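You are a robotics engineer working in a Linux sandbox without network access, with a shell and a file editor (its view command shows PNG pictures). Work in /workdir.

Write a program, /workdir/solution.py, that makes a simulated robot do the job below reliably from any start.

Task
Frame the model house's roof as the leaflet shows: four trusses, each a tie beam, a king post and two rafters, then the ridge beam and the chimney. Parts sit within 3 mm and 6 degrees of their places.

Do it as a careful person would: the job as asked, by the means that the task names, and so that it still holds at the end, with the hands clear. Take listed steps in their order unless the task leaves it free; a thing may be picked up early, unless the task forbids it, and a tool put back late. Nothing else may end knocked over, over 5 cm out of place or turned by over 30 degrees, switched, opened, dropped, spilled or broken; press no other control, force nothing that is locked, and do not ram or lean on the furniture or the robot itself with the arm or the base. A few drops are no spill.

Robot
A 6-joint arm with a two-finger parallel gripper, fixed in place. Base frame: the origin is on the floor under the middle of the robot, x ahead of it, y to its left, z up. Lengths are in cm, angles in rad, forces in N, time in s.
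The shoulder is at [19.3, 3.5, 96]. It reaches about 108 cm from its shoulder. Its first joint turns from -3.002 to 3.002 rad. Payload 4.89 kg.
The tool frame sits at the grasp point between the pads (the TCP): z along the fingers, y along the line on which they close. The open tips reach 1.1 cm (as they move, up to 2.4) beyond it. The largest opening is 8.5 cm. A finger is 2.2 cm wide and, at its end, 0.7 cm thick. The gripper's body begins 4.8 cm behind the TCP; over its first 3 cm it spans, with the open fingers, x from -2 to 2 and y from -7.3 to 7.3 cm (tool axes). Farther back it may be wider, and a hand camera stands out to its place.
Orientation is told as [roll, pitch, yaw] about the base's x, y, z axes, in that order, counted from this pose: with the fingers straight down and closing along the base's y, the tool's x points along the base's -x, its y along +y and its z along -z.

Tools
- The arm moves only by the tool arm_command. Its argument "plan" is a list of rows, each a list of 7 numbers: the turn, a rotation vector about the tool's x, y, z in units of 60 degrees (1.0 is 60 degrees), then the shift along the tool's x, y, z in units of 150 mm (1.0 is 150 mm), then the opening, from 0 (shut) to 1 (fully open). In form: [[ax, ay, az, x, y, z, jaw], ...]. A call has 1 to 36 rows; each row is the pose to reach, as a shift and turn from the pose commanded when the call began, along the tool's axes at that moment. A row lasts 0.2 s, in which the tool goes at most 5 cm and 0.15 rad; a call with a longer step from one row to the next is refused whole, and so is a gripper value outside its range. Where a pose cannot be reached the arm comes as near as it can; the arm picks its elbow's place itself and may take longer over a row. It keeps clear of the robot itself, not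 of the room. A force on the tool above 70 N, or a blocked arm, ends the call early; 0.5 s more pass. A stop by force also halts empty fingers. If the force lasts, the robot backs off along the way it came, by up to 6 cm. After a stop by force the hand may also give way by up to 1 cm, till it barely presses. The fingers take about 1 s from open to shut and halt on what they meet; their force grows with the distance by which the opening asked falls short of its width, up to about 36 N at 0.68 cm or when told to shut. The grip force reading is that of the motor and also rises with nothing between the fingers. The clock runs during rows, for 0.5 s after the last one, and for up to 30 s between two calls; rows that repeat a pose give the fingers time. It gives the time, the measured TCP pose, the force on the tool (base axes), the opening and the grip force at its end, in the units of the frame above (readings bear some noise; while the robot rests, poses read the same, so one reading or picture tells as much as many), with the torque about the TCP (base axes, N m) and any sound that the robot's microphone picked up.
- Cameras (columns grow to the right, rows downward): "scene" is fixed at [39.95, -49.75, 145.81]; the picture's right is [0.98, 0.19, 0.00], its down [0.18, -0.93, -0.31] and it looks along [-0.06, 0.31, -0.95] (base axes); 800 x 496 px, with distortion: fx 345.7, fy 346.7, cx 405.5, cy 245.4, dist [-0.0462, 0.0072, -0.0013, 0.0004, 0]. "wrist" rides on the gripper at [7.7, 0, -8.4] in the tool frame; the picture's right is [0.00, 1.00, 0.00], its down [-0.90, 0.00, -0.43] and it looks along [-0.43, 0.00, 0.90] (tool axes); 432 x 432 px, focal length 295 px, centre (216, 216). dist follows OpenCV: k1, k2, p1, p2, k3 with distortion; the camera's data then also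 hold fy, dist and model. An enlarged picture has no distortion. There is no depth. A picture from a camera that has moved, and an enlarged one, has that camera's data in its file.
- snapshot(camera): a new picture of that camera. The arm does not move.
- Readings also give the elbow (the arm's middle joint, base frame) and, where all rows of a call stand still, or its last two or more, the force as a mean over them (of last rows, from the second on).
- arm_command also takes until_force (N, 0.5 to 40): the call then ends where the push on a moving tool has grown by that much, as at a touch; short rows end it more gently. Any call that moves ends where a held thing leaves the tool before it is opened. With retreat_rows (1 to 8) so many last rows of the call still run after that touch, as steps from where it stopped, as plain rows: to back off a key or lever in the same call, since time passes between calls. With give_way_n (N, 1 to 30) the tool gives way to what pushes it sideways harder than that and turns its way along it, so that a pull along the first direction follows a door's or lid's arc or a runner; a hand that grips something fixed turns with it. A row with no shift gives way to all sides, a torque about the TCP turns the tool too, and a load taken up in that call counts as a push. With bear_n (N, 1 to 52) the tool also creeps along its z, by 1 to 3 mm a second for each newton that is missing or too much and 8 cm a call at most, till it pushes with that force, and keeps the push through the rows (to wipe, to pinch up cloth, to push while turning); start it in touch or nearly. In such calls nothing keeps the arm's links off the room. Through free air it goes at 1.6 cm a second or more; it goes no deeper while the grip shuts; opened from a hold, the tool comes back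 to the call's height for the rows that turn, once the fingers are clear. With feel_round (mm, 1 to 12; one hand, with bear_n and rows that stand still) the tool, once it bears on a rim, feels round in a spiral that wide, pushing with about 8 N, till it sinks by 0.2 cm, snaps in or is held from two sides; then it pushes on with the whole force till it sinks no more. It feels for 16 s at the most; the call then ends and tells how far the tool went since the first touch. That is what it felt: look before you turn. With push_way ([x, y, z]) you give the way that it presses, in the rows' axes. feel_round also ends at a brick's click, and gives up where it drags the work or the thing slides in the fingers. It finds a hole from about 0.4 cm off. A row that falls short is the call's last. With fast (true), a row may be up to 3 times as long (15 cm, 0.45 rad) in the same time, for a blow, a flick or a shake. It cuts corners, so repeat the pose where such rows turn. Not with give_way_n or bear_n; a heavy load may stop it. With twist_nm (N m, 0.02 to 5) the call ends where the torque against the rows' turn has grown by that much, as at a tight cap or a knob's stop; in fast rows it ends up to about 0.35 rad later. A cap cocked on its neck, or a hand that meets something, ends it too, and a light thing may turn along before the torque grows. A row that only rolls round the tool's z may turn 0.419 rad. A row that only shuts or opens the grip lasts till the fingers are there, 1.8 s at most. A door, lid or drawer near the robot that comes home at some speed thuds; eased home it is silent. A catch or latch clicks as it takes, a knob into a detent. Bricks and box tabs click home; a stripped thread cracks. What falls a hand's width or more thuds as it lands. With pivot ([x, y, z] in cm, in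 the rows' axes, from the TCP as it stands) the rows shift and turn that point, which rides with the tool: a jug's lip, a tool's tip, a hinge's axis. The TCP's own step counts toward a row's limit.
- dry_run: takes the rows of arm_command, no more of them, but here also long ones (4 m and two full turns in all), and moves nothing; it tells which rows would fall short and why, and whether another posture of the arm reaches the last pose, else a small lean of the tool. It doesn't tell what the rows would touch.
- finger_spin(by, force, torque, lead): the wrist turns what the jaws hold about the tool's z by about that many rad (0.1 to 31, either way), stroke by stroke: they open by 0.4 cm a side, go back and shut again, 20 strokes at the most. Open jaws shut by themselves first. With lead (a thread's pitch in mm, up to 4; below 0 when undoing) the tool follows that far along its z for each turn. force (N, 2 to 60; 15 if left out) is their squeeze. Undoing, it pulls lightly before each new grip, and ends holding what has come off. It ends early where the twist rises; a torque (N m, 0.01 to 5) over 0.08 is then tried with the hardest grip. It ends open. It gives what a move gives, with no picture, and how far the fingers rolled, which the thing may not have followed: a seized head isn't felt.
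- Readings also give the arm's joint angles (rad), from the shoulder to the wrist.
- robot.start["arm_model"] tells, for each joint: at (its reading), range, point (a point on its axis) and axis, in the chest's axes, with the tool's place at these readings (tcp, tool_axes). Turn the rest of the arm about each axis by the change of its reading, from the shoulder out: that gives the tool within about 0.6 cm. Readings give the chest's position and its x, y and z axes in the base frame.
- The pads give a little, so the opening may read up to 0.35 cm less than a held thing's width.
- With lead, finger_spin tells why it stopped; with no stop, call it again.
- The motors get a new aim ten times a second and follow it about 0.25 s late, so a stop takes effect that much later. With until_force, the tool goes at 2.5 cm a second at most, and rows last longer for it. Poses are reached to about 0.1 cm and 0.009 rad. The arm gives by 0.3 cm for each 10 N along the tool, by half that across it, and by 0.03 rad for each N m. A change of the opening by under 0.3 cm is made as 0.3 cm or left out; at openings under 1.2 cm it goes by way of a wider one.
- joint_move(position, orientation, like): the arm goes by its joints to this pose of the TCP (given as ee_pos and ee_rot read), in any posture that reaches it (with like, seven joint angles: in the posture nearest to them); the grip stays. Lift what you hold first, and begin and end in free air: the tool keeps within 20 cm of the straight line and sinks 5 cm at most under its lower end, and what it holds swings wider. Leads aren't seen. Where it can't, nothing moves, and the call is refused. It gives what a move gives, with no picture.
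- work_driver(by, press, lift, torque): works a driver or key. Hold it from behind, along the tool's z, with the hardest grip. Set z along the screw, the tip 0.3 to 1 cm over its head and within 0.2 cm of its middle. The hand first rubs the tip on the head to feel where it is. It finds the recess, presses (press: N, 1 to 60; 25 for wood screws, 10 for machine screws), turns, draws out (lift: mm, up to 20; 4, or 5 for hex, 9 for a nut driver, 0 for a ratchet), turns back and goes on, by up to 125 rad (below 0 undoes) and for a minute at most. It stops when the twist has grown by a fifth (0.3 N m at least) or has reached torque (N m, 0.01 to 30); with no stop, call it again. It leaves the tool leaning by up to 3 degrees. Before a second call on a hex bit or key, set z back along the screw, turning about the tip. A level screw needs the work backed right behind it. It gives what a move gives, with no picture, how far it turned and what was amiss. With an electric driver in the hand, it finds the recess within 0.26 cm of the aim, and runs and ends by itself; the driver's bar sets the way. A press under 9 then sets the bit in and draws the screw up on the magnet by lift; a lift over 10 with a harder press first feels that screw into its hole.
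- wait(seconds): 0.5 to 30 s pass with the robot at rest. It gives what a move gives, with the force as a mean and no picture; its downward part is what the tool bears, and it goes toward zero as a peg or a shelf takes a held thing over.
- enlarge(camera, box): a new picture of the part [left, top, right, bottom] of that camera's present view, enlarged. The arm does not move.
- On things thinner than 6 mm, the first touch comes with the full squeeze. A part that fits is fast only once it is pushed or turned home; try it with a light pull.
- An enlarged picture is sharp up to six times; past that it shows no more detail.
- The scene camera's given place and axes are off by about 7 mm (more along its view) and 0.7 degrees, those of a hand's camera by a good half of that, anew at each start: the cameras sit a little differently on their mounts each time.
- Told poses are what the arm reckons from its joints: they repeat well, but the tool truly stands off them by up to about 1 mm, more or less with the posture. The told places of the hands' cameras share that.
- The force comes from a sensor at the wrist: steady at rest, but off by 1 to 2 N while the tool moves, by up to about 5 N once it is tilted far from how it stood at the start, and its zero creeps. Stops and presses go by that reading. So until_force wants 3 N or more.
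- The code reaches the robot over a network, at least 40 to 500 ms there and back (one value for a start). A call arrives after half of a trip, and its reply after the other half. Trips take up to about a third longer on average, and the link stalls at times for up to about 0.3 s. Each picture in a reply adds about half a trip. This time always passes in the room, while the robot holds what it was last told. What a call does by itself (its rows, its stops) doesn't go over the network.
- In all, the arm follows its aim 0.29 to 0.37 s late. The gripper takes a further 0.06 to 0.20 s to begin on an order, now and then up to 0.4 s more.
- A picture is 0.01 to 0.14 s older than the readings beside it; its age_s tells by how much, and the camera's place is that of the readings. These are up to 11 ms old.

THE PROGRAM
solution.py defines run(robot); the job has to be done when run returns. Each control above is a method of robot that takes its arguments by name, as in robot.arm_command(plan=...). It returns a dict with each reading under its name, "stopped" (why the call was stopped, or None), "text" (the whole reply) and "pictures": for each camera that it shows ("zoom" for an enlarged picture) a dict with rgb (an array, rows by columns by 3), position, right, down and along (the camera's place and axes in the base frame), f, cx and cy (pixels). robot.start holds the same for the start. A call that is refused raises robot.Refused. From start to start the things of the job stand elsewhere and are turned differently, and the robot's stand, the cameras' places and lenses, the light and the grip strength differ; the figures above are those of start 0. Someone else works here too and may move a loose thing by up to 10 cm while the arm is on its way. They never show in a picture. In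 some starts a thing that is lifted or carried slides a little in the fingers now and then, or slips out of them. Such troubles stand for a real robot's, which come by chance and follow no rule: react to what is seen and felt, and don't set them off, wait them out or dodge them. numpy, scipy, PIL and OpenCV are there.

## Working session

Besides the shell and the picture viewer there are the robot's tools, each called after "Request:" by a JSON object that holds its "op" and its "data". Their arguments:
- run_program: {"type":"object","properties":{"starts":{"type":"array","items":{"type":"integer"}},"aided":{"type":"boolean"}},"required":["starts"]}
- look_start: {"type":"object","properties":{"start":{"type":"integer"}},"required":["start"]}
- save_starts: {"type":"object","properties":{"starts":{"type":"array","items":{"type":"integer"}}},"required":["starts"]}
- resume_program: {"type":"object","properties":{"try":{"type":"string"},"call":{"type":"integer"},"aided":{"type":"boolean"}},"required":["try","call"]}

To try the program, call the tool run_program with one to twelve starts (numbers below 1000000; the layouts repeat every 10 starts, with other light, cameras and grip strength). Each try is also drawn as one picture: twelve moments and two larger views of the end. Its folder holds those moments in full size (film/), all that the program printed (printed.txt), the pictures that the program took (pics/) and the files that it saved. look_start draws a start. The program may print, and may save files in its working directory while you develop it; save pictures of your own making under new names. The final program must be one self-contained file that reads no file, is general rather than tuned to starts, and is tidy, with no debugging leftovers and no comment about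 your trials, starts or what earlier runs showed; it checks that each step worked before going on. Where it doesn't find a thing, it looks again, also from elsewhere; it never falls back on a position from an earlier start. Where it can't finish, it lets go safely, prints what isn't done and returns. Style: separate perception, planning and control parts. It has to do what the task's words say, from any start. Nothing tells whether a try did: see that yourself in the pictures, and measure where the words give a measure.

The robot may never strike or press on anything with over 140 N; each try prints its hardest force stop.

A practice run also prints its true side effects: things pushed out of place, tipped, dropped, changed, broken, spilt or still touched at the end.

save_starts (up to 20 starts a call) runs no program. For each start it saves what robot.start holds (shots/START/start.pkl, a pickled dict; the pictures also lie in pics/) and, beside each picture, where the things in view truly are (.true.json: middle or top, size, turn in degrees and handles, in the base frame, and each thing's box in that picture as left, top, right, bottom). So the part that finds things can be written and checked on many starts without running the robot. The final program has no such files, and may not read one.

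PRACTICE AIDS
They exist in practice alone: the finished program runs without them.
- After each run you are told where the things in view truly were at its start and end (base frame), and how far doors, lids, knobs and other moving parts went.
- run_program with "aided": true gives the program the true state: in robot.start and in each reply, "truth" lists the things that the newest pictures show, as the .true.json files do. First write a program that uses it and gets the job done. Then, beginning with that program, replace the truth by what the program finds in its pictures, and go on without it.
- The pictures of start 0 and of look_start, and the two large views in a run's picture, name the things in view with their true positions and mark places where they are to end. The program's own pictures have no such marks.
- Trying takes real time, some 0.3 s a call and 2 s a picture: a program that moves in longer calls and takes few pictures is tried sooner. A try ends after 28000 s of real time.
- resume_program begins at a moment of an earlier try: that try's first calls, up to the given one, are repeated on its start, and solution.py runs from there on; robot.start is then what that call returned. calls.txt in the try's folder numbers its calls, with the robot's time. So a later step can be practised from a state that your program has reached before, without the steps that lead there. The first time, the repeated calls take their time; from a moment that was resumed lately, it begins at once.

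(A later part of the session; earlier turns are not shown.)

```bash
cd /workdir && ls && wc -l src/* && cat dev/cfg.txt && ls runs | tail -15
```

```text
dev
pics
runs
shots
solution.py
src
start0
v
    18 src/00_head.py
   200 src/10_geometry.py
   208 src/20_kit.py
   203 src/30_fit.py
   196 src/32_find.py
   343 src/34_scene.py
   186 src/40_motion.py
   313 src/50_plan.py
   123 src/60_control.py
   138 src/70_survey.py
   233 src/80_job.py
  2161 total
dict(setbacks=12,leaflet=1)
019_start24
019_start25
019_start26
019_start9
020_start24
021_start50
021_start51
021_start52
021_start53
021_start54
021_start55
021_start56
021_start57
021_start58
021_start59
```

```bash
cd /workdir && cat src/00_head* src/10_geometry* src/20_kit*
```

```text
"""Frames the model house's roof in the leaflet's order.

Four tie beams, four king posts, the four rafters on the chimney's side, the other four, the ridge
beam and the chimney. A part that lies the wrong way for its place is first stood in a square socket
and taken anew.

The file runs from geometry and the kit's drawings over perception, planning and control to the job
itself. Lengths are in cm, angles in rad. A pose is a 4 x 4 matrix.
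"""
import contextlib
import functools
import itertools

import cv2
import numpy as np
from scipy.spatial import ConvexHull, cKDTree
from scipy.spatial.transform import Rotation


# ======================================================================================================
# Geometry
# ======================================================================================================

X, Y, Z = np.eye(3)
DEG = np.pi / 180
inv = np.linalg.inv


def unit(v):
    v = np.asarray(v, float)
    return v / np.maximum(np.linalg.norm(v, axis=-1, keepdims=True), 1e-12)


def pose(rotation=np.eye(3), position=(0, 0, 0)):
    T = np.eye(4)
    T[:3, :3], T[:3, 3] = rotation, position
    return T


def shift(*position):
    return pose(position=np.ravel(position))


def turn(axis, angle=1.0):
    return pose(cv2.Rodrigues(np.asarray(axis, float) * angle)[0])


def frame(y, z, position=(0, 0, 0)):
    """The pose with this z axis whose y axis lies as near to y as it can."""
    z = unit(z)
    x = unit(np.cross(y, z))
    return pose(np.column_stack([x, np.cross(z, x), z]), position)


def apply(T, points):
    return np.asarray(points, float) @ T[:3, :3].T + T[:3, 3]


def rotation_vector(T):
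    return Rotation.from_matrix(T[:3, :3]).as_rotvec()


def apart(A, B):
    """Distance and angle between two poses."""
    cosine = (np.trace(A[:3, :3].T @ B[:3, :3]) - 1) / 2
    return np.linalg.norm(A[:3, 3] - B[:3, 3]), np.arccos(np.clip(cosine, -1, 1))


def blend(A, B, share):
    return pose((A @ turn(rotation_vector(inv(A) @ B), share))[:3, :3], A[:3, 3] + share * (B[:3, 3] - A[:3, 3]))


def box(x0, x1, y0, y1, z0, z1):
    return np.array(list(itertools.product((x0, x1), (y0, y1), (z0, z1))), float)


def prism(outline, half_width):
    """An outline in the x-z plane, drawn out along y."""
    return np.array([(x, y, z) for x, z in outline for y in (-half_width, half_width)], float)


def rings(x, y, levels, sides=20):
    """A round, upright solid through circles given as (radius, height)."""
    angles = np.arange(sides) * 2 * np.pi / sides
    return np.array([(x + r * np.cos(a), y + r * np.sin(a), z) for r, z in levels for a in angles])


def scattered(points, count):
    """So many of the points, each as far as can be from those before it."""
    distance, chosen = np.linalg.norm(points - points.mean(0), axis=1), []
    for _ in range(count):
        chosen.append(points[distance.argmax()])
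        to_last = np.linalg.norm(points - chosen[-1], axis=1)
        distance = np.minimum(distance, to_last) if len(chosen) > 1 else to_last
    return np.array(chosen)


def faces_of(points):
    """Planes (n, d) of a convex hull, with n . p + d <= 0 inside, and its edges as (i, j, n1, n2)."""
    hull = ConvexHull(points)
    edges = {}
    for a, neighbours in enumerate(hull.neighbors):
        for b in neighbours:
            if hull.equations[a, :3] @ hull.equations[b, :3] < 0.9999:
                ends = tuple(sorted(set(hull.simplices[a]) & set(hull.simplices[b])))
                edges[ends] = (*ends, hull.equations[a, :3], hull.equations[b, :3])
    first = np.unique(np.round(hull.equations, 5) + 0.0, axis=0, return_index=True)[1]
    return hull.equations[first], [edges[key] for key in sorted(edges)]


def steps(a, b, spacing):
    """Evenly spaced points between two points, the ends left out."""
    count = int(np.ceil(np.linalg.norm(b - a) / spacing))
    return a + np.outer((np.arange(count) + 0.5) / count, b - a)


class Shape:
    """A rigid body made of convex blocks and round pegs, with the rims of holes drawn on its faces.

    blocks and pegs are lists of corner points; a rim is (closed outline, normal of its face).
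    """

    def __init__(self, blocks, pegs=(), rims=(), spacing=0.23):
        self.hulls = [np.asarray(points, float) for points in (*blocks, *pegs)]
        self.block_count = len(blocks)
        described = [faces_of(points) for points in self.hulls]
        self.planes = [planes for planes, _ in described]
        self.corners = np.vstack(self.hulls)
        self.centre = (self.corners.min(0) + self.corners.max(0)) / 2
        self.radius = np.linalg.norm(self.corners - self.centre, axis=1).max()
        self.balls = np.array([(*p.mean(0), np.linalg.norm(p - p.mean(0), axis=1).max()) for p in self.hulls])
        self.thickness = np.array([np.ptp(points, axis=0).min() for points in self.hulls])
        self._sample_edges(described, rims, spacing)
        self._sample_surface(described)

    def depth(self, points, skip=None):
        """About the distance of points from the body; below zero inside."""
        found = [(points @ planes[:, :3].T + planes[:, 3]).max(1) for k, planes in enumerate(self.planes) if k != skip]
        return np.min(found, axis=0) if found else np.full(len(points), np.inf)

    def _exposed(self, k, point, normal, other):
        """The normal of the surface that truly meets an edge of block k where a neighbour hides its own."""
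        for j, planes in enumerate(self.planes[:self.block_count]):
            height = planes[:, :3] @ point + planes[:, 3]
            through = planes[np.abs(height) < 0.01, :3]
            if j != k and height.max() < 0.01 and len(through) and (through @ normal).min() < -0.99:
                beside = through[(through @ normal > -0.99) & (through @ other > 0.3)]
                return beside[0] if len(beside) else -normal
        return normal

    def _sample_edges(self, described, rims, spacing):
        rows = []
        for k, (points, (_, edges)) in enumerate(zip(self.hulls, described)):
            is_peg = k >= self.block_count
            for i, j, n1, n2 in edges:
                along = unit(points[j] - points[i])
                for p in steps(points[i], points[j], 0.13 if is_peg else spacing):
                    if is_peg:
                        if p[2] > points[:, 2].min() + 0.01:
                            rows.append((*p, *along, *n1, *n2, PEG, k))
                        continue
                    m1, m2 = self._exposed(k, p, n1, n2), self._exposed(k, p, n2, n1)
                    if m1 @ m2 < 0.99:
                        rows.append((*p, *along, *m1, *m2, CORNER, k))
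        for outline, normal in rims:
            for a, b in zip(outline, np.roll(outline, -1, axis=0)):
                rows += [(*p, *unit(b - a), *normal, *normal, RIM, 0) for p in steps(a, b, 0.13)]
        self._edges = np.array(rows)
        self.keep_edges(slice(None))

    def keep_edges(self, which):
        self._edges = self._edges[which]
        self.edge_points, self.edge_along, self.edge_n1, self.edge_n2 = np.split(self._edges[:, :12], 4, axis=1)
        self.edge_kind, self.edge_hull = self._edges[:, 12:].astype(int).T

    def _sample_surface(self, described):
        found, spacing = [], max(0.35, self.radius / 45)
        for k, (points, (planes, edges)) in enumerate(zip(self.hulls, described)):
            if k >= self.block_count:
                low, high = points.min(0), points.max(0)
                cloud = rings(*(low + high)[:2] / 2, [((high - low)[0] / 2, z) for z in
                                                      np.arange(high[2], low[2], -spacing)], 6)
            else:
                grid = np.stack(np.meshgrid(*[np.arange(a + 0.05, b, spacing) for a, b in
                                              zip(points.min(0), points.max(0))]), -1).reshape(-1, 3)
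                height = grid @ planes[:, :3].T + planes[:, 3]
                nearest, below = height.argmax(1), height.max(1)
                skin = (grid - below[:, None] * planes[nearest, :3])[(below < 0) & (below > -spacing)]
                cloud = np.vstack([points, skin, *[steps(points[i], points[j], spacing) for i, j, _, _ in edges]])
            found.append(cloud[self.depth(cloud, skip=k) > -0.02])
        self.surface = np.vstack(found)

    def meet(self, k, eye, rays, inset=0.0):
        """How far along each ray from the eye, in the body's own frame, hull k begins; infinite where it is missed."""
        planes = self.planes[k]
        rate = rays @ planes[:, :3].T
        meet = -(planes[:, :3] @ eye + planes[:, 3] + inset) / np.where(np.abs(rate) < 1e-9, 1e-9, rate)
        enter = np.where(rate <= -1e-9, meet, 0).max(-1)
        return np.where(enter < np.where(rate > -1e-9, meet, np.inf).min(-1), enter, np.inf)

    def hides(self, T, eye, points):
        """Which of the points this body, standing at T, hides from the eye."""
        back = inv(T)
        eye, points = apply(back, eye), apply(back, points)
        length = np.linalg.norm(points - eye, axis=1)
        rays = (points - eye) / length[:, None]
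        to_balls = self.balls[:, :3] - eye
        reach = rays @ to_balls.T
        near = ((to_balls ** 2).sum(1) - reach ** 2 < self.balls[:, 3] ** 2) & (reach - self.balls[:, 3] < length[:, None])
        hidden = np.zeros(len(points), bool)
        for k in np.flatnonzero(near.any(0)):
            which = np.flatnonzero(near[:, k])
            hidden[which] |= self.meet(k, eye, rays[which], 0.015) < length[which] - 0.03
        return hidden


CORNER, PEG, RIM = range(3)


# ======================================================================================================
# The kit: what its pieces look like, how they can rest and where they belong
# ======================================================================================================

TRUSS_Y = (-9.0, -3.0, 3.0, 9.0)
BASE_TOP, WALL_X, WALL_TOP, WALL_DOWEL_TOP = 1.2, 9.2, 5.2, 7.7
TIE_TOP, RIDGE_HEIGHT = WALL_TOP + 1.4, 1.7
SOCKET_X, SOCKET_TOP, HOLDER_TOP, SOCKET_DEPTH = -12.4, 3.2, 2.0, 2.0
POST_TENON, POST_ARM_TOP, POST_ARM_X, POST_TOP = 1.2, 4.75, 1.8, 8.5
POST_PITCH, STAND_TOP, RACK_PLATE = 4.7, 1.8, 0.6
RAFTER_END, RAFTER_TOP, RAFTER_BLOCK = 4.775, 2.6, 1.6
FOOT_KNEE, HEAD_KNEE = RAFTER_END - 2.1, -RAFTER_END + 1.85
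FOOT_HOLE, HEAD_HOLE = RAFTER_END - 1.2, -RAFTER_END + 0.95
RAFTER_RISE = 2 * RAFTER_TOP - RAFTER_BLOCK
RAFTER_SLOPE = np.arctan2(RAFTER_RISE, FOOT_KNEE - HEAD_KNEE)
CHIMNEY_TENON = 1.95
LEAFLET_DEPTH = 14.6


def dowel(x, y, z0, z1, radius=0.27):
    return rings(x, y, [(radius, z0), (radius, z1 - 0.2), (radius - 0.1, z1)])


def round_hole(x, z, side, radius=0.32):
    return rings(x, 0, [(radius, z)], 16), side * Z


def square_hole(x, z, side, half):
    return np.array([(x + a * half, b * half, z) for a, b in ((-1, -1), (1, -1), (1, 1), (-1, 1))]), side * Z


def house_shape():
    """Origin on the table midway between the walls; the chimney's socket lies towards -x."""
    walls = [box(x - 0.8, x + 0.8, -10.5, 10.5, BASE_TOP, WALL_TOP) for x in (-WALL_X, WALL_X)]
    socket = box(SOCKET_X - 1.7, SOCKET_X + 1.7, -2.2, 2.2, BASE_TOP, SOCKET_TOP)
    dowels = [dowel(x, y, WALL_TOP, WALL_DOWEL_TOP) for x in (-WALL_X, WALL_X) for y in TRUSS_Y]
    return Shape([box(-15, 11.5, -11.5, 11.5, 0, BASE_TOP), *walls, socket], dowels,
                 [square_hole(SOCKET_X, SOCKET_TOP, 1, 0.84)], 0.37)


def tie_shape():
    rims = [rim for s in (1, -1) for rim in (round_hole(-WALL_X, 0.7 * s, s, 0.31), round_hole(WALL_X, 0.7 * s, s, 0.31),
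                                             square_hole(0, 0.7 * s, s, 0.41))]
    return Shape([box(-10.4, 10.4, -0.7, 0.7, -0.7, 0.7)], rims=rims, spacing=0.37)


def ridge_shape():
    rims = [round_hole(x, RIDGE_HEIGHT / 2 * s, s, 0.33) for s in (1, -1) for x in TRUSS_Y]
    return Shape([box(-10.8, 10.8, -0.75, 0.75, -RIDGE_HEIGHT / 2, RIDGE_HEIGHT / 2)], rims=rims, spacing=0.37)


def post_shape():
    """Origin at the end of the tenon; the arms reach along x."""
    arms = [prism([(0.74 * s, 2.8), (2.7 * s, 4.1), (2.7 * s, POST_ARM_TOP), (0.74 * s, POST_ARM_TOP)], 0.7)
            for s in (-1, 1)]
    dowels = [dowel(0, 0, POST_TOP, 9.8)] + [dowel(s * POST_ARM_X, 0, POST_ARM_TOP, 5.92) for s in (-1, 1)]
    return Shape([box(-0.74, 0.74, -0.7, 0.7, POST_TENON, POST_TOP), *arms,
                  box(-0.38, 0.38, -0.38, 0.38, 0, POST_TENON)], dowels)


def rafter_shape():
    """Origin in the middle; the foot, which is the longer block, lies towards +x and -z."""
    low, high, block = -RAFTER_TOP, RAFTER_TOP, RAFTER_BLOCK
    bar = prism([(FOOT_KNEE, low), (FOOT_KNEE, low + block), (HEAD_KNEE, high), (HEAD_KNEE, high - block)], 0.7)
    rims = [round_hole(FOOT_HOLE, low, -1), round_hole(FOOT_HOLE, low + block, 1),
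            round_hole(HEAD_HOLE, high, 1), round_hole(HEAD_HOLE, high - block, -1)]
    return Shape([box(FOOT_KNEE, RAFTER_END, -0.7, 0.7, low, low + block), bar,
                  box(-RAFTER_END, HEAD_KNEE, -0.7, 0.7, high - block, high)], rims=rims, spacing=0.19)


def chimney_shape():
    """Origin at the end of the tenon; the broad sides face along x."""
    return Shape([box(-1.38, 1.38, -1.78, 1.78, CHIMNEY_TENON, 12.45), box(-1.6, 1.6, -2, 2, 12.45, 13),
                  box(-0.8, 0.8, -0.8, 0.8, 0, CHIMNEY_TENON)])


def rack_shape():
    pins = [dowel(x, (i - 1.5) * POST_PITCH, z, z + 0.6, 0.2) for i in range(4) for x, z in ((-3.4, RACK_PLATE), (3.95, 4.2))]
    return Shape([box(-5.03, 5.9, -9.5, 9.5, 0, RACK_PLATE), box(3.16, 4.75, -9.5, 9.5, RACK_PLATE, 4.2)], pins, spacing=0.37)


def stand_shape():
    return Shape([box(-3, 3, -9.5, 9.5, 0, 0.4), box(-2, 2, -9.5, 9.5, 0.4, STAND_TOP)], spacing=0.37)


def holder_shape():
    return Shape([box(-2.2, 2.2, -2.2, 2.2, 0, HOLDER_TOP)], rims=[square_hole(0, HOLDER_TOP, 1, 0.87)])


def leaflet_shape():
    """Origin in the middle of the lower edge; the sheet leans towards +x."""
    sheet = prism([(0, 0.3), (0.3, 0.15), (LEAFLET_DEPTH + 0.3, 27.85), (LEAFLET_DEPTH, 28)], 21)
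    return Shape([sheet, box(0.4, LEAFLET_DEPTH, -21, 21, 0, 0.3)], spacing=0.8)


SHAPES = {"house": house_shape(), "tie": tie_shape(), "ridge": ridge_shape(), "post": post_shape(),
          "rafter": rafter_shape(), "chimney": chimney_shape(), "rack": rack_shape(), "stand": stand_shape(),
          "holder": holder_shape(), "leaflet": leaflet_shape()}
COUNTS = {"house": 1, "leaflet": 1, "chimney": 1, "post": 4, "stand": 1, "rack": 2, "holder": 1, "tie": 4, "ridge": 1,
          "rafter": 8}
PARTS = ("tie", "post", "rafter", "ridge", "chimney")


class Body:
    """One thing in the room, or one that rides with the hand. A built-in part has the house as its bearer."""

    def __init__(self, kind, T, shape=None, rides=False):
        self.kind, self.T, self.shape, self.rides = kind, T, shape or SHAPES[kind], rides
        self.flat, self.merit, self.bearer = True, 1.0, None
        self.sunk, self.examined, self.views = 0.0, False, []

    @property
    def middle(self):
        return apply(self.T, self.shape.centre)

    @property
    def corners(self):
        return apply(self.T, self.shape.corners)


HALF_TURNS = [turn(axis, np.pi) for axis in (Z, X, Y)]
SYMMETRIES = {"tie": HALF_TURNS, "ridge": HALF_TURNS, "post": HALF_TURNS[:1], "chimney": HALF_TURNS[:1], "rafter": []}


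class Place:
    """Where a part belongs, in the house's frame.

    The part goes down onto its pegs or into its hole by the depth; till then it keeps off its neighbours by the berth.
    Joints are (point, the place of what it meets there).
    """

    def __init__(self, name, kind, T, depth, joints=(), berth=np.zeros(3)):
        self.name, self.kind, self.depth, self.joints, self.berth = name, kind, depth, joints, berth
        self.T, self.poses = T, [T] + [T @ S for S in SYMMETRIES[kind]]


def leaflet_steps():
    """The places to be filled, step by step."""
    foot_z = TIE_TOP - POST_TENON
    ties = [Place(f"tie beam {n}", "tie", shift(0, y, TIE_TOP - 0.7), WALL_DOWEL_TOP - WALL_TOP)
            for n, y in enumerate(TRUSS_Y, 1)]
    posts = [Place(f"king post {n}", "post", shift(0, y, foot_z), POST_TENON, [((0, y, TIE_TOP), tie)])
             for n, (y, tie) in enumerate(zip(TRUSS_Y, ties), 1)]
    rafters = [[Place(f"rafter {n} on the {name} side", "rafter",
                      shift(side * (WALL_X - FOOT_HOLE), y, TIE_TOP + RAFTER_TOP) @ turn(Z, np.pi * (side < 0)), 1.2,
                      [((side * WALL_X, y, TIE_TOP), None), ((side * POST_ARM_X, y, foot_z + POST_ARM_TOP + 1), post)],
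                      0.4 * side * X)
                for n, (y, post) in enumerate(zip(TRUSS_Y, posts), 1)] for side, name in ((-1, "chimney's"), (1, "far"))]
    ridge = Place("ridge beam", "ridge", shift(0, 0, foot_z + POST_TOP + RIDGE_HEIGHT / 2) @ turn(Z, np.pi / 2), 1.3,
                  [((0, y, foot_z + POST_TOP + 1), post) for y, post in zip(TRUSS_Y, posts)])
    chimney = Place("chimney", "chimney", shift(SOCKET_X, 0, SOCKET_TOP - CHIMNEY_TENON), CHIMNEY_TENON)
    return [ties, posts, *rafters, [ridge], [chimney]]


STEPS = leaflet_steps()
# How each part stands in a square socket, counted from the middle of the socket's floor.
STANDING = {"rafter": [turn(Y, -s * np.pi / 2) @ shift(s * RAFTER_END, 0, -s * (RAFTER_TOP - RAFTER_BLOCK / 2)) for s in (1, -1)],
            "tie": [turn(Y, -s * np.pi / 2) @ shift(s * 10.4, 0, 0) for s in (1, -1)],
            "ridge": [], "post": [np.eye(4)], "chimney": [np.eye(4)]}


# The hand, in the tool frame

PAD_THICKNESS = 0.1


def fingertip(gap):
    """How far the tips reach beyond the TCP."""
    return min(2.4, 1.1 + np.sqrt(5.715 ** 2 - (gap / 2 - 0.46) ** 2) - 4.28)


def hand_boxes(gap):
    """Boxes that enclose the hand, as (pose, half sizes); those of the fingers stand on the +y side only."""
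    def upright(x, y0, y1, z0, z1):
        return shift(0, (y0 + y1) / 2, (z0 + z1) / 2), np.array([x, (y1 - y0) / 2, (z1 - z0) / 2])

    def link(a, b, x, radius):
        a, b = np.r_[0, a], np.r_[0, b]
        return frame(np.cross(b - a, X), b - a, (a + b) / 2), np.array([x, radius, np.linalg.norm(b - a) / 2 + 0.7 * radius])

    side, tip = gap / 2, fingertip(gap)
    swing = np.arctan2(3.76, 4.3) - np.arcsin((side - 0.46) / 5.715)
    knuckle = (3.06 + 3.15 * np.cos(swing) + 0.41 * np.sin(swing), -8.32 + 3.15 * np.sin(swing) - 0.41 * np.cos(swing))
    heel, root = (side + 2.55, tip - 5.05), (side + 0.8, tip - 4.45)
    return [upright(1.1, side, side + 0.7, tip - 3.8, tip), upright(1.0, side + 0.7, side + 1.35, tip - 4.4, tip - 0.7),
            link(root, heel, 1.35, 0.65), link(heel, knuckle, 1.4, 0.7), link((1.27, -7.67), root, 1.95, 0.6),
            upright(2.0, -4.0, 4.0, -7.8, -4.8), upright(3.8, -4.3, 4.3, -14.2, -7.4),
            (shift(8.2, 0, -9.5) @ turn(Y, -0.445), np.array([1.8, 1.8, 1.5])),
            (shift(-5.0, 0, -9.6), np.array([1.9, 1.9, 2.1])),
            (shift(5.4, 0, -11.0) @ turn(Y, -0.445), np.array([2.2, 0.7, 0.7]))]


@functools.lru_cache(None)
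def hand_shape(gap, margin=0.1):
    corners = [apply(T, box(*np.outer(half + margin, (-1, 1)).ravel())) for T, half in hand_boxes(gap)[:6]]
    return Shape(corners + [points * (1, -1, 1) for points in corners[:5]], spacing=0.5)


def pads_shape(gap):
    """The two fingertips, with only the straight edges that frame their black gripping faces."""
    tip = fingertip(gap)
    shape = Shape([box(-1.1, 1.1, s * gap / 2, s * (gap / 2 + 0.7), tip - 3.8, tip) for s in (-1, 1)], spacing=0.1)
    x, y, z = shape.edge_points.T
    kept = (np.abs(y) < gap / 2 + 0.01) & (z > tip - 3.3) & ((np.abs(x) < 0.7) | (z < tip - 0.4))
    y += PAD_THICKNESS * np.sign(y) * (x > 1.09)
    shape.keep_edges(kept)
    return shape
```

```bash
cd /workdir && cat src/40_motion* src/60_control*
```

```text
# ======================================================================================================
# Planning: reach, room and ways
# ======================================================================================================

FULL_GAP = 8.5
DOWN = pose(np.diag([-1.0, 1.0, -1.0]))
HAND_MARGINS = np.array([0.0, 0.03, 0.25, 0.3, 0.3, 0.3, 0.6, 0.6, 0.6, 0.6])
LINK_RADIUS = 6.0


class Kinematics:
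    """The six-joint arm with its elbow up, sized from the robot's own description."""

    def __init__(self, start):
        model = start["arm_model"]
        used = [0, 1, 3, 4, 5, 6]
        point, axis = np.array(model["point"])[used], np.array(model["axis"])[used]
        self.base = point[0] + start["chest position"]
        self.upper = np.linalg.norm(np.cross(point[2] - point[1], axis[1]))
        self.fore = np.linalg.norm(np.cross(point[3] - point[2], axis[1]))
        self.side = (point[4] - point[0]) @ axis[1]
        self.link = abs((point[5] - point[4]) @ axis[4])
        self.hand = (np.array(model["tcp"]) - point[4]) @ axis[5]
        self.low, self.high = np.array(model["range"])[used].T
        self.low, self.high = np.maximum(self.low + 0.06, (-9, -9, 0.3, -9, 0.4, -9)), np.minimum(self.high - 0.06, (9, 9, 2.7, 9, 2.74, 9))

    def joints(self, T):
        """Joint angles for a tool pose, or None where it is out of easy reach."""
        along = T[:3, 2]
        centre = T[:3, 3] - self.hand * along - self.base
        span = np.hypot(*centre[:2])
        if span < self.side + 8:
            return None
        pan = np.arctan2(centre[1], centre[0]) - np.arcsin(self.side / span)
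        radial, lateral = np.array([np.cos(pan), np.sin(pan), 0]), np.array([-np.sin(pan), np.cos(pan), 0])
        a_r, a_l, a_z = along @ radial, along @ lateral, along[2]
        pitch = np.arctan2(-a_r, -a_z)
        link = np.cos(pitch) * radial - np.sin(pitch) * Z
        r, z = centre @ radial - self.link * np.cos(pitch), centre[2] + self.link * np.sin(pitch)
        cosine = (r * r + z * z - self.upper ** 2 - self.fore ** 2) / (2 * self.upper * self.fore)
        if abs(cosine) > 1:
            return None
        elbow = np.arccos(cosine)
        shoulder = np.arctan2(r, z) - np.arctan2(self.fore * np.sin(elbow), self.upper + self.fore * cosine)
        q = np.array([pan, shoulder, elbow, shoulder + elbow - pitch, np.arccos(np.clip(a_l, -1, 1)),
                      np.arctan2(T[:3, 1] @ link, -T[:3, 0] @ link)])
        return q if (q > self.low).all() and (q < self.high).all() else None

    def skeleton(self, q):
        """The tool's pose, and the points from the elbow out to the back of the hand."""
        radial, lateral = np.array([np.cos(q[0]), np.sin(q[0]), 0]), np.array([-np.sin(q[0]), np.cos(q[0]), 0])
        pitch = q[1] + q[2] - q[3]
        elbow = self.base + self.upper * (np.sin(q[1]) * radial + np.cos(q[1]) * Z)
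        wrist = elbow + self.fore * (np.sin(q[1] + q[2]) * radial + np.cos(q[1] + q[2]) * Z)
        link = np.cos(pitch) * radial - np.sin(pitch) * Z
        along = np.cos(q[4]) * lateral - np.sin(q[4]) * (np.sin(pitch) * radial + np.cos(pitch) * Z)
        centre = wrist + self.side * lateral + self.link * link
        T = frame(np.cross(link, along), along, centre + self.hand * along) @ turn(Z, q[5])
        return T, np.array([elbow, wrist, wrist + self.side * lateral, centre, centre + (self.hand - 18) * along])

    def bearing(self, point):
        return np.arctan2(point[1] - self.base[1], point[0] - self.base[0])

    def outward(self, point):
        return unit((np.asarray(point) - self.base) * (1, 1, 0))


@functools.lru_cache(None)
def hand_solids(gap):
    """The hand's boxes as (inverse pose, half sizes, corners with their margin)."""
    return [(inv(B), half, apply(B, box(*np.outer(half + margin, (-1, 1)).ravel())))
            for (B, half), margin in zip(hand_boxes(gap), HAND_MARGINS)]


@functools.lru_cache(None)
def hand_hull(gap):
    corners = np.vstack([corners * (1, side, 1) for _, _, corners in hand_solids(gap) for side in (1, -1)])
    return corners[ConvexHull(corners).vertices]


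def hand_distance(points, gap, room=3.0):
    """How far the nearest of some points, given in the tool frame, is from the hand, if that is less than the room."""
    points = np.column_stack([points[:, 0], np.abs(points[:, 1]), points[:, 2]])
    for (back, half, corners), margin in zip(hand_solids(gap), HAND_MARGINS):
        close = points[(points[:, 2] < corners[:, 2].max() + room) & (points[:, 2] > corners[:, 2].min() - room)]
        if len(close) and room >= 0:
            outside = np.abs(apply(back, close)) - half
            distance = np.linalg.norm(np.maximum(outside, 0), axis=1) + np.minimum(outside.max(1), 0)
            room = min(room, distance.min() - margin)
    return room


class Space:
    """The things on the table as a cloud of points, to tell how much room the robot and its load have."""

    def __init__(self, kinematics, bodies, table):
        self.kinematics, self.table = kinematics, table
        self.wall = next((inv(body.T)[0] - (0, 0, 0, LEAFLET_DEPTH + 1) for body in bodies if body.kind == "leaflet"), None)
        self.cloud = np.vstack([apply(body.T, body.shape.surface) for body in bodies] or [np.zeros((1, 3))])
        self.coarse = self.cloud[::7]
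        self.tree = cKDTree(self.cloud)

    def near(self, point, radius):
        return self.cloud[self.tree.query_ball_point(point, radius, return_sorted=False)]

    def hand_room(self, T, gap):
        """The least room around hand and arm at a tool pose, up to 3 cm; below zero where they cannot be."""
        q = self.kinematics.joints(T)
        if q is None:
            return -9.0
        corners, joints = apply(T, hand_hull(gap)), self.kinematics.skeleton(q)[1]
        room = min(3.0, corners[:, 2].min() - self.table, joints[:, 2].min() - LINK_RADIUS - self.table,
                   np.hypot(*(np.vstack([joints[3:], corners]) - self.kinematics.base).T[:2]).min() - 16)
        if self.wall is not None:
            room = min(room, -(corners @ self.wall[:3]).max() - self.wall[3], -(joints @ self.wall[:3]).max() - self.wall[3] - LINK_RADIUS)
        if room >= 0:
            room = hand_distance(apply(inv(T), self.near(apply(T, (1, 0, -6)), 14)), gap, room)
        tall = self.coarse[self.coarse[:, 2] > joints[:, 2].min() - LINK_RADIUS - room]
        for a, b in zip(joints[:-1], joints[1:]) if len(tall) and room >= 0 else ():
            share = np.clip((tall - a) @ (b - a) / ((b - a) @ (b - a)), 0, 1)
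            room = min(room, np.linalg.norm(tall - a - np.outer(share, b - a), axis=1).min() - LINK_RADIUS)
        return room

    def least_room(self, poses, gap):
        room = 3.0
        for T in poses:
            room = min(room, self.hand_room(T, gap)) if room >= 0 else room
        return room

    def load_room(self, shape, T, above=-np.inf):
        """The least room around a part at a pose, up to 3 cm, towards all that reaches above a height."""
        room = min(3.0, apply(T, shape.corners)[:, 2].min() - self.table) if above < self.table else 3.0
        points = self.near(apply(T, shape.centre), shape.radius + 3)
        points = points[points[:, 2] > above]
        return min(room, shape.depth(apply(inv(T), points)).min()) if len(points) else room

    def room(self, T, gap, load=None):
        """As hand_room, with a load: a body whose pose is given in the tool frame."""
        room = self.hand_room(T, gap)
        return room if load is None or room < 0 else min(room, self.load_room(load.shape, T @ load.T))

    def raised(self, T, rise):
        """The pose so much higher, drawn in towards the robot as far as its reach calls for."""
        for pull in np.arange(0, 1.5 * rise + 0.1, 0.5):
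            higher = shift(rise * Z - pull * self.kinematics.outward(T[:3, 3])) @ T
            if self.kinematics.joints(higher) is not None:
                return higher
        return None

    def swing(self, A, B):
        """Poses along which the joints turn evenly from A to B."""
        a, b = self.kinematics.joints(A), self.kinematics.joints(B)
        if a is None or b is None:
            return straight(A, B)
        count = int(np.ceil(max(np.abs(b - a).max() / 0.12, np.abs(b - a)[:3].max() / 0.025, 1)))
        return [self.kinematics.skeleton(a + (b - a) * k / count)[0] for k in range(1, count)] + [B]

    def way(self, A, B, gap, load=None):
        """Legs that lead from A to B, as low as leaves them room; None if there are none."""
        ends = [max(self.room(T, gap, load), -0.3) for T in (A, B)]

        def clear(poses, need):
            return all(self.room(T, gap, load) >= need for T in poses)

        distance, angle = np.linalg.norm((A - B)[:2, 3]), apart(A, B)[1]
        if distance < 6 and angle < 0.3 and clear(straight(A, B)[:-1], min(*ends, 1.5) - 0.3):
            return [straight(A, B)]
        lowest = self.table + (17 if distance > 15 else 8)
        for height in np.arange(max(min(A[2, 3], B[2, 3]), lowest), self.table + 46, 2.5):
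            up, over = (T if T[2, 3] > height - 0.5 else self.raised(T, height - T[2, 3]) for T in (A, B))
            if up is None or over is None:
                continue
            across = self.swing(up, over)
            if (clear([up, *across], 2.0) and (up is A or clear(straight(A, up), min(ends[0], 0.3) - 0.3))
                    and (over is B or clear(straight(over, B), min(ends[1], 0.3) - 0.3))):
                return [straight(A, up)] * (up is not A) + [across] + [straight(over, B)] * (over is not B)
        return None


def straight(A, B, spacing=1.0, turning=0.1):
    distance, angle = apart(A, B)
    count = int(np.ceil(max(distance / spacing, angle / turning, 1)))
    return [blend(A, B, k / count) for k in range(1, count + 1)]



# ======================================================================================================
# Control
# ======================================================================================================

MAX_ROWS, ROW_SHIFT, ROW_TURN = 36, 4.4, 0.13
GUARD_FORCE = 12.0


class Setback(Exception):
    """A step did not work out. The scene holds what is known of the outcome, so the job can go on from there."""


class Slip(Setback):
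    """What the fingers held has left them."""


def eased(poses):
    """Rows along closely spaced poses that ease in and out, in as many runs as their number calls for."""
    effort = np.cumsum([0] + [max(np.divide(apart(A, B), (ROW_SHIFT, ROW_TURN))) + 1e-9 for A, B in zip(poses[:-1], poses[1:])])
    runs = int(np.ceil(effort[-1] / (MAX_ROWS - 3)))
    length = effort[-1] / runs
    rows = np.arange(int(np.ceil(length)) + 2) + 0.5
    speed = np.minimum(1, np.minimum(rows, len(rows) - rows) / 2)
    for run in range(runs):
        marks = np.interp(length * (run + np.cumsum(speed) / speed.sum()), effort, np.arange(len(poses)))
        yield [blend(poses[int(k)], poses[min(int(k) + 1, len(poses) - 1)], k % 1) for k in marks]


class Arm:
    """Sends moves to the robot, and keeps its last readings and the aim from which the next rows count."""

    def __init__(self, robot):
        self.robot, self.reading = robot, robot.start
        self.aim, self.doubt, self.opening, self.held_width = self.tool, 0.5, min(self.gap, FULL_GAP), 0.0

    @property
    def tool(self):
        turned = Rotation.from_euler("xyz", self.reading["ee_rot"]).as_matrix()
        return pose(turned, self.reading["ee_pos"]) @ DOWN

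    @property
    def gap(self):
        return self.reading["finger_gap"]

    def send(self, poses, **options):
        """One call; tells whether the tool got to the last of the poses."""
        back = inv(self.aim)
        plan = [[*(rotation_vector(back @ T) / (60 * DEG)).tolist(), *((back @ T)[:3, 3] / 15).tolist(),
                 float(self.opening / FULL_GAP)] for T in poses]
        self.reading = self.robot.arm_command(plan=plan, **options)
        if self.gap < self.held_width - 0.6:
            self.lose_aim()
            raise Slip("a part slipped out of the fingers")
        distance, angle = apart(self.tool, poses[-1])
        if self.reading["stopped"] or distance > 0.6 or angle > 0.04:
            self.lose_aim()
            return False
        if apart(self.aim, poses[-1])[0] > 0.5:
            self.aim, self.doubt = blend(poses[-1], self.tool, self.doubt), max(0.2, self.doubt / (1 + self.doubt))
        else:
            self.aim = poses[-1]
        return True

    def lose_aim(self):
        """After a stop the aim is only known to be near the tool; the next moves tell it better."""
        self.aim, self.doubt = self.tool, 0.9

    def follow(self, legs, safe_height):
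        """Goes along legs of closely spaced poses; tells whether it got to the end.

        A leg that ends below the safe height stops at a touch, unless it leads upwards.
        """
        calls, start = [], self.aim
        for leg in legs:
            guarded = leg[-1][2, 3] < min(safe_height, start[2, 3] + 0.5 * apart(start, leg[-1])[0])
            options = {"until_force": GUARD_FORCE} if guarded else {}
            for rows in eased([start, *leg]):
                if calls and calls[-1][1] == options and len(calls[-1][0]) + len(rows) <= MAX_ROWS:
                    calls[-1][0].extend(rows)
                else:
                    calls.append((rows, options))
            start = leg[-1]
        return all(self.send(rows, **options) for rows, options in calls)

    def feel(self, *targets, force=4.0, step=0.5):
        """Goes straight from target to target in short rows until something resists; tells whether it got to the last."""
        poses = [T for A, B in zip((self.aim, *targets), targets) for T in straight(A, B, step, 0.04)]
        return all(self.send(poses[k:k + MAX_ROWS], until_force=force) for k in range(0, len(poses), MAX_ROWS))

    def rise(self, height):
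        return height <= 0 or self.feel(shift(0, 0, height) @ self.aim, force=20)

    def draw_back(self, distance):
        return self.feel(self.aim @ shift(0, 0, -distance), force=8)

    def press(self, T, force, step):
        """Pushes straight to T; tells whether it got there, and by how much the torque about the pads' axis grew."""
        before = np.array(self.reading["wrist_torque"])
        arrived = self.feel(T, force=force, step=step)
        return arrived, abs((self.reading["wrist_torque"] - before) @ T[:3, 1])

    def feel_round(self):
        """Bears down on a rim and feels round for the hole."""
        self.send([self.aim] * 2, bear_n=8.0, feel_round=3.0, push_way=(-self.aim[2, :3]).tolist())
        self.lose_aim()

    def rub(self, T, force):
        """Goes straight to T while bearing down on what lies under the fingertips."""
        self.send([self.aim] * 4 + straight(self.aim, T, 0.4), bear_n=force, push_way=(-self.aim[2, :3]).tolist())
        self.lose_aim()

    def grip(self, opening):
        self.opening, self.held_width = opening, 0.0
        self.send([self.aim] * 3)

    def photograph(self, zoom, centre):
        if zoom < 1.15:
            return self.robot.snapshot(camera="wrist")["pictures"]["wrist"]
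        half = 216 / zoom
        u, v = np.clip(centre, half, 432 - half).tolist()
        return self.robot.enlarge(camera="wrist", box=[u - half, v - half, u + half, v + half])["pictures"]["zoom"]
```

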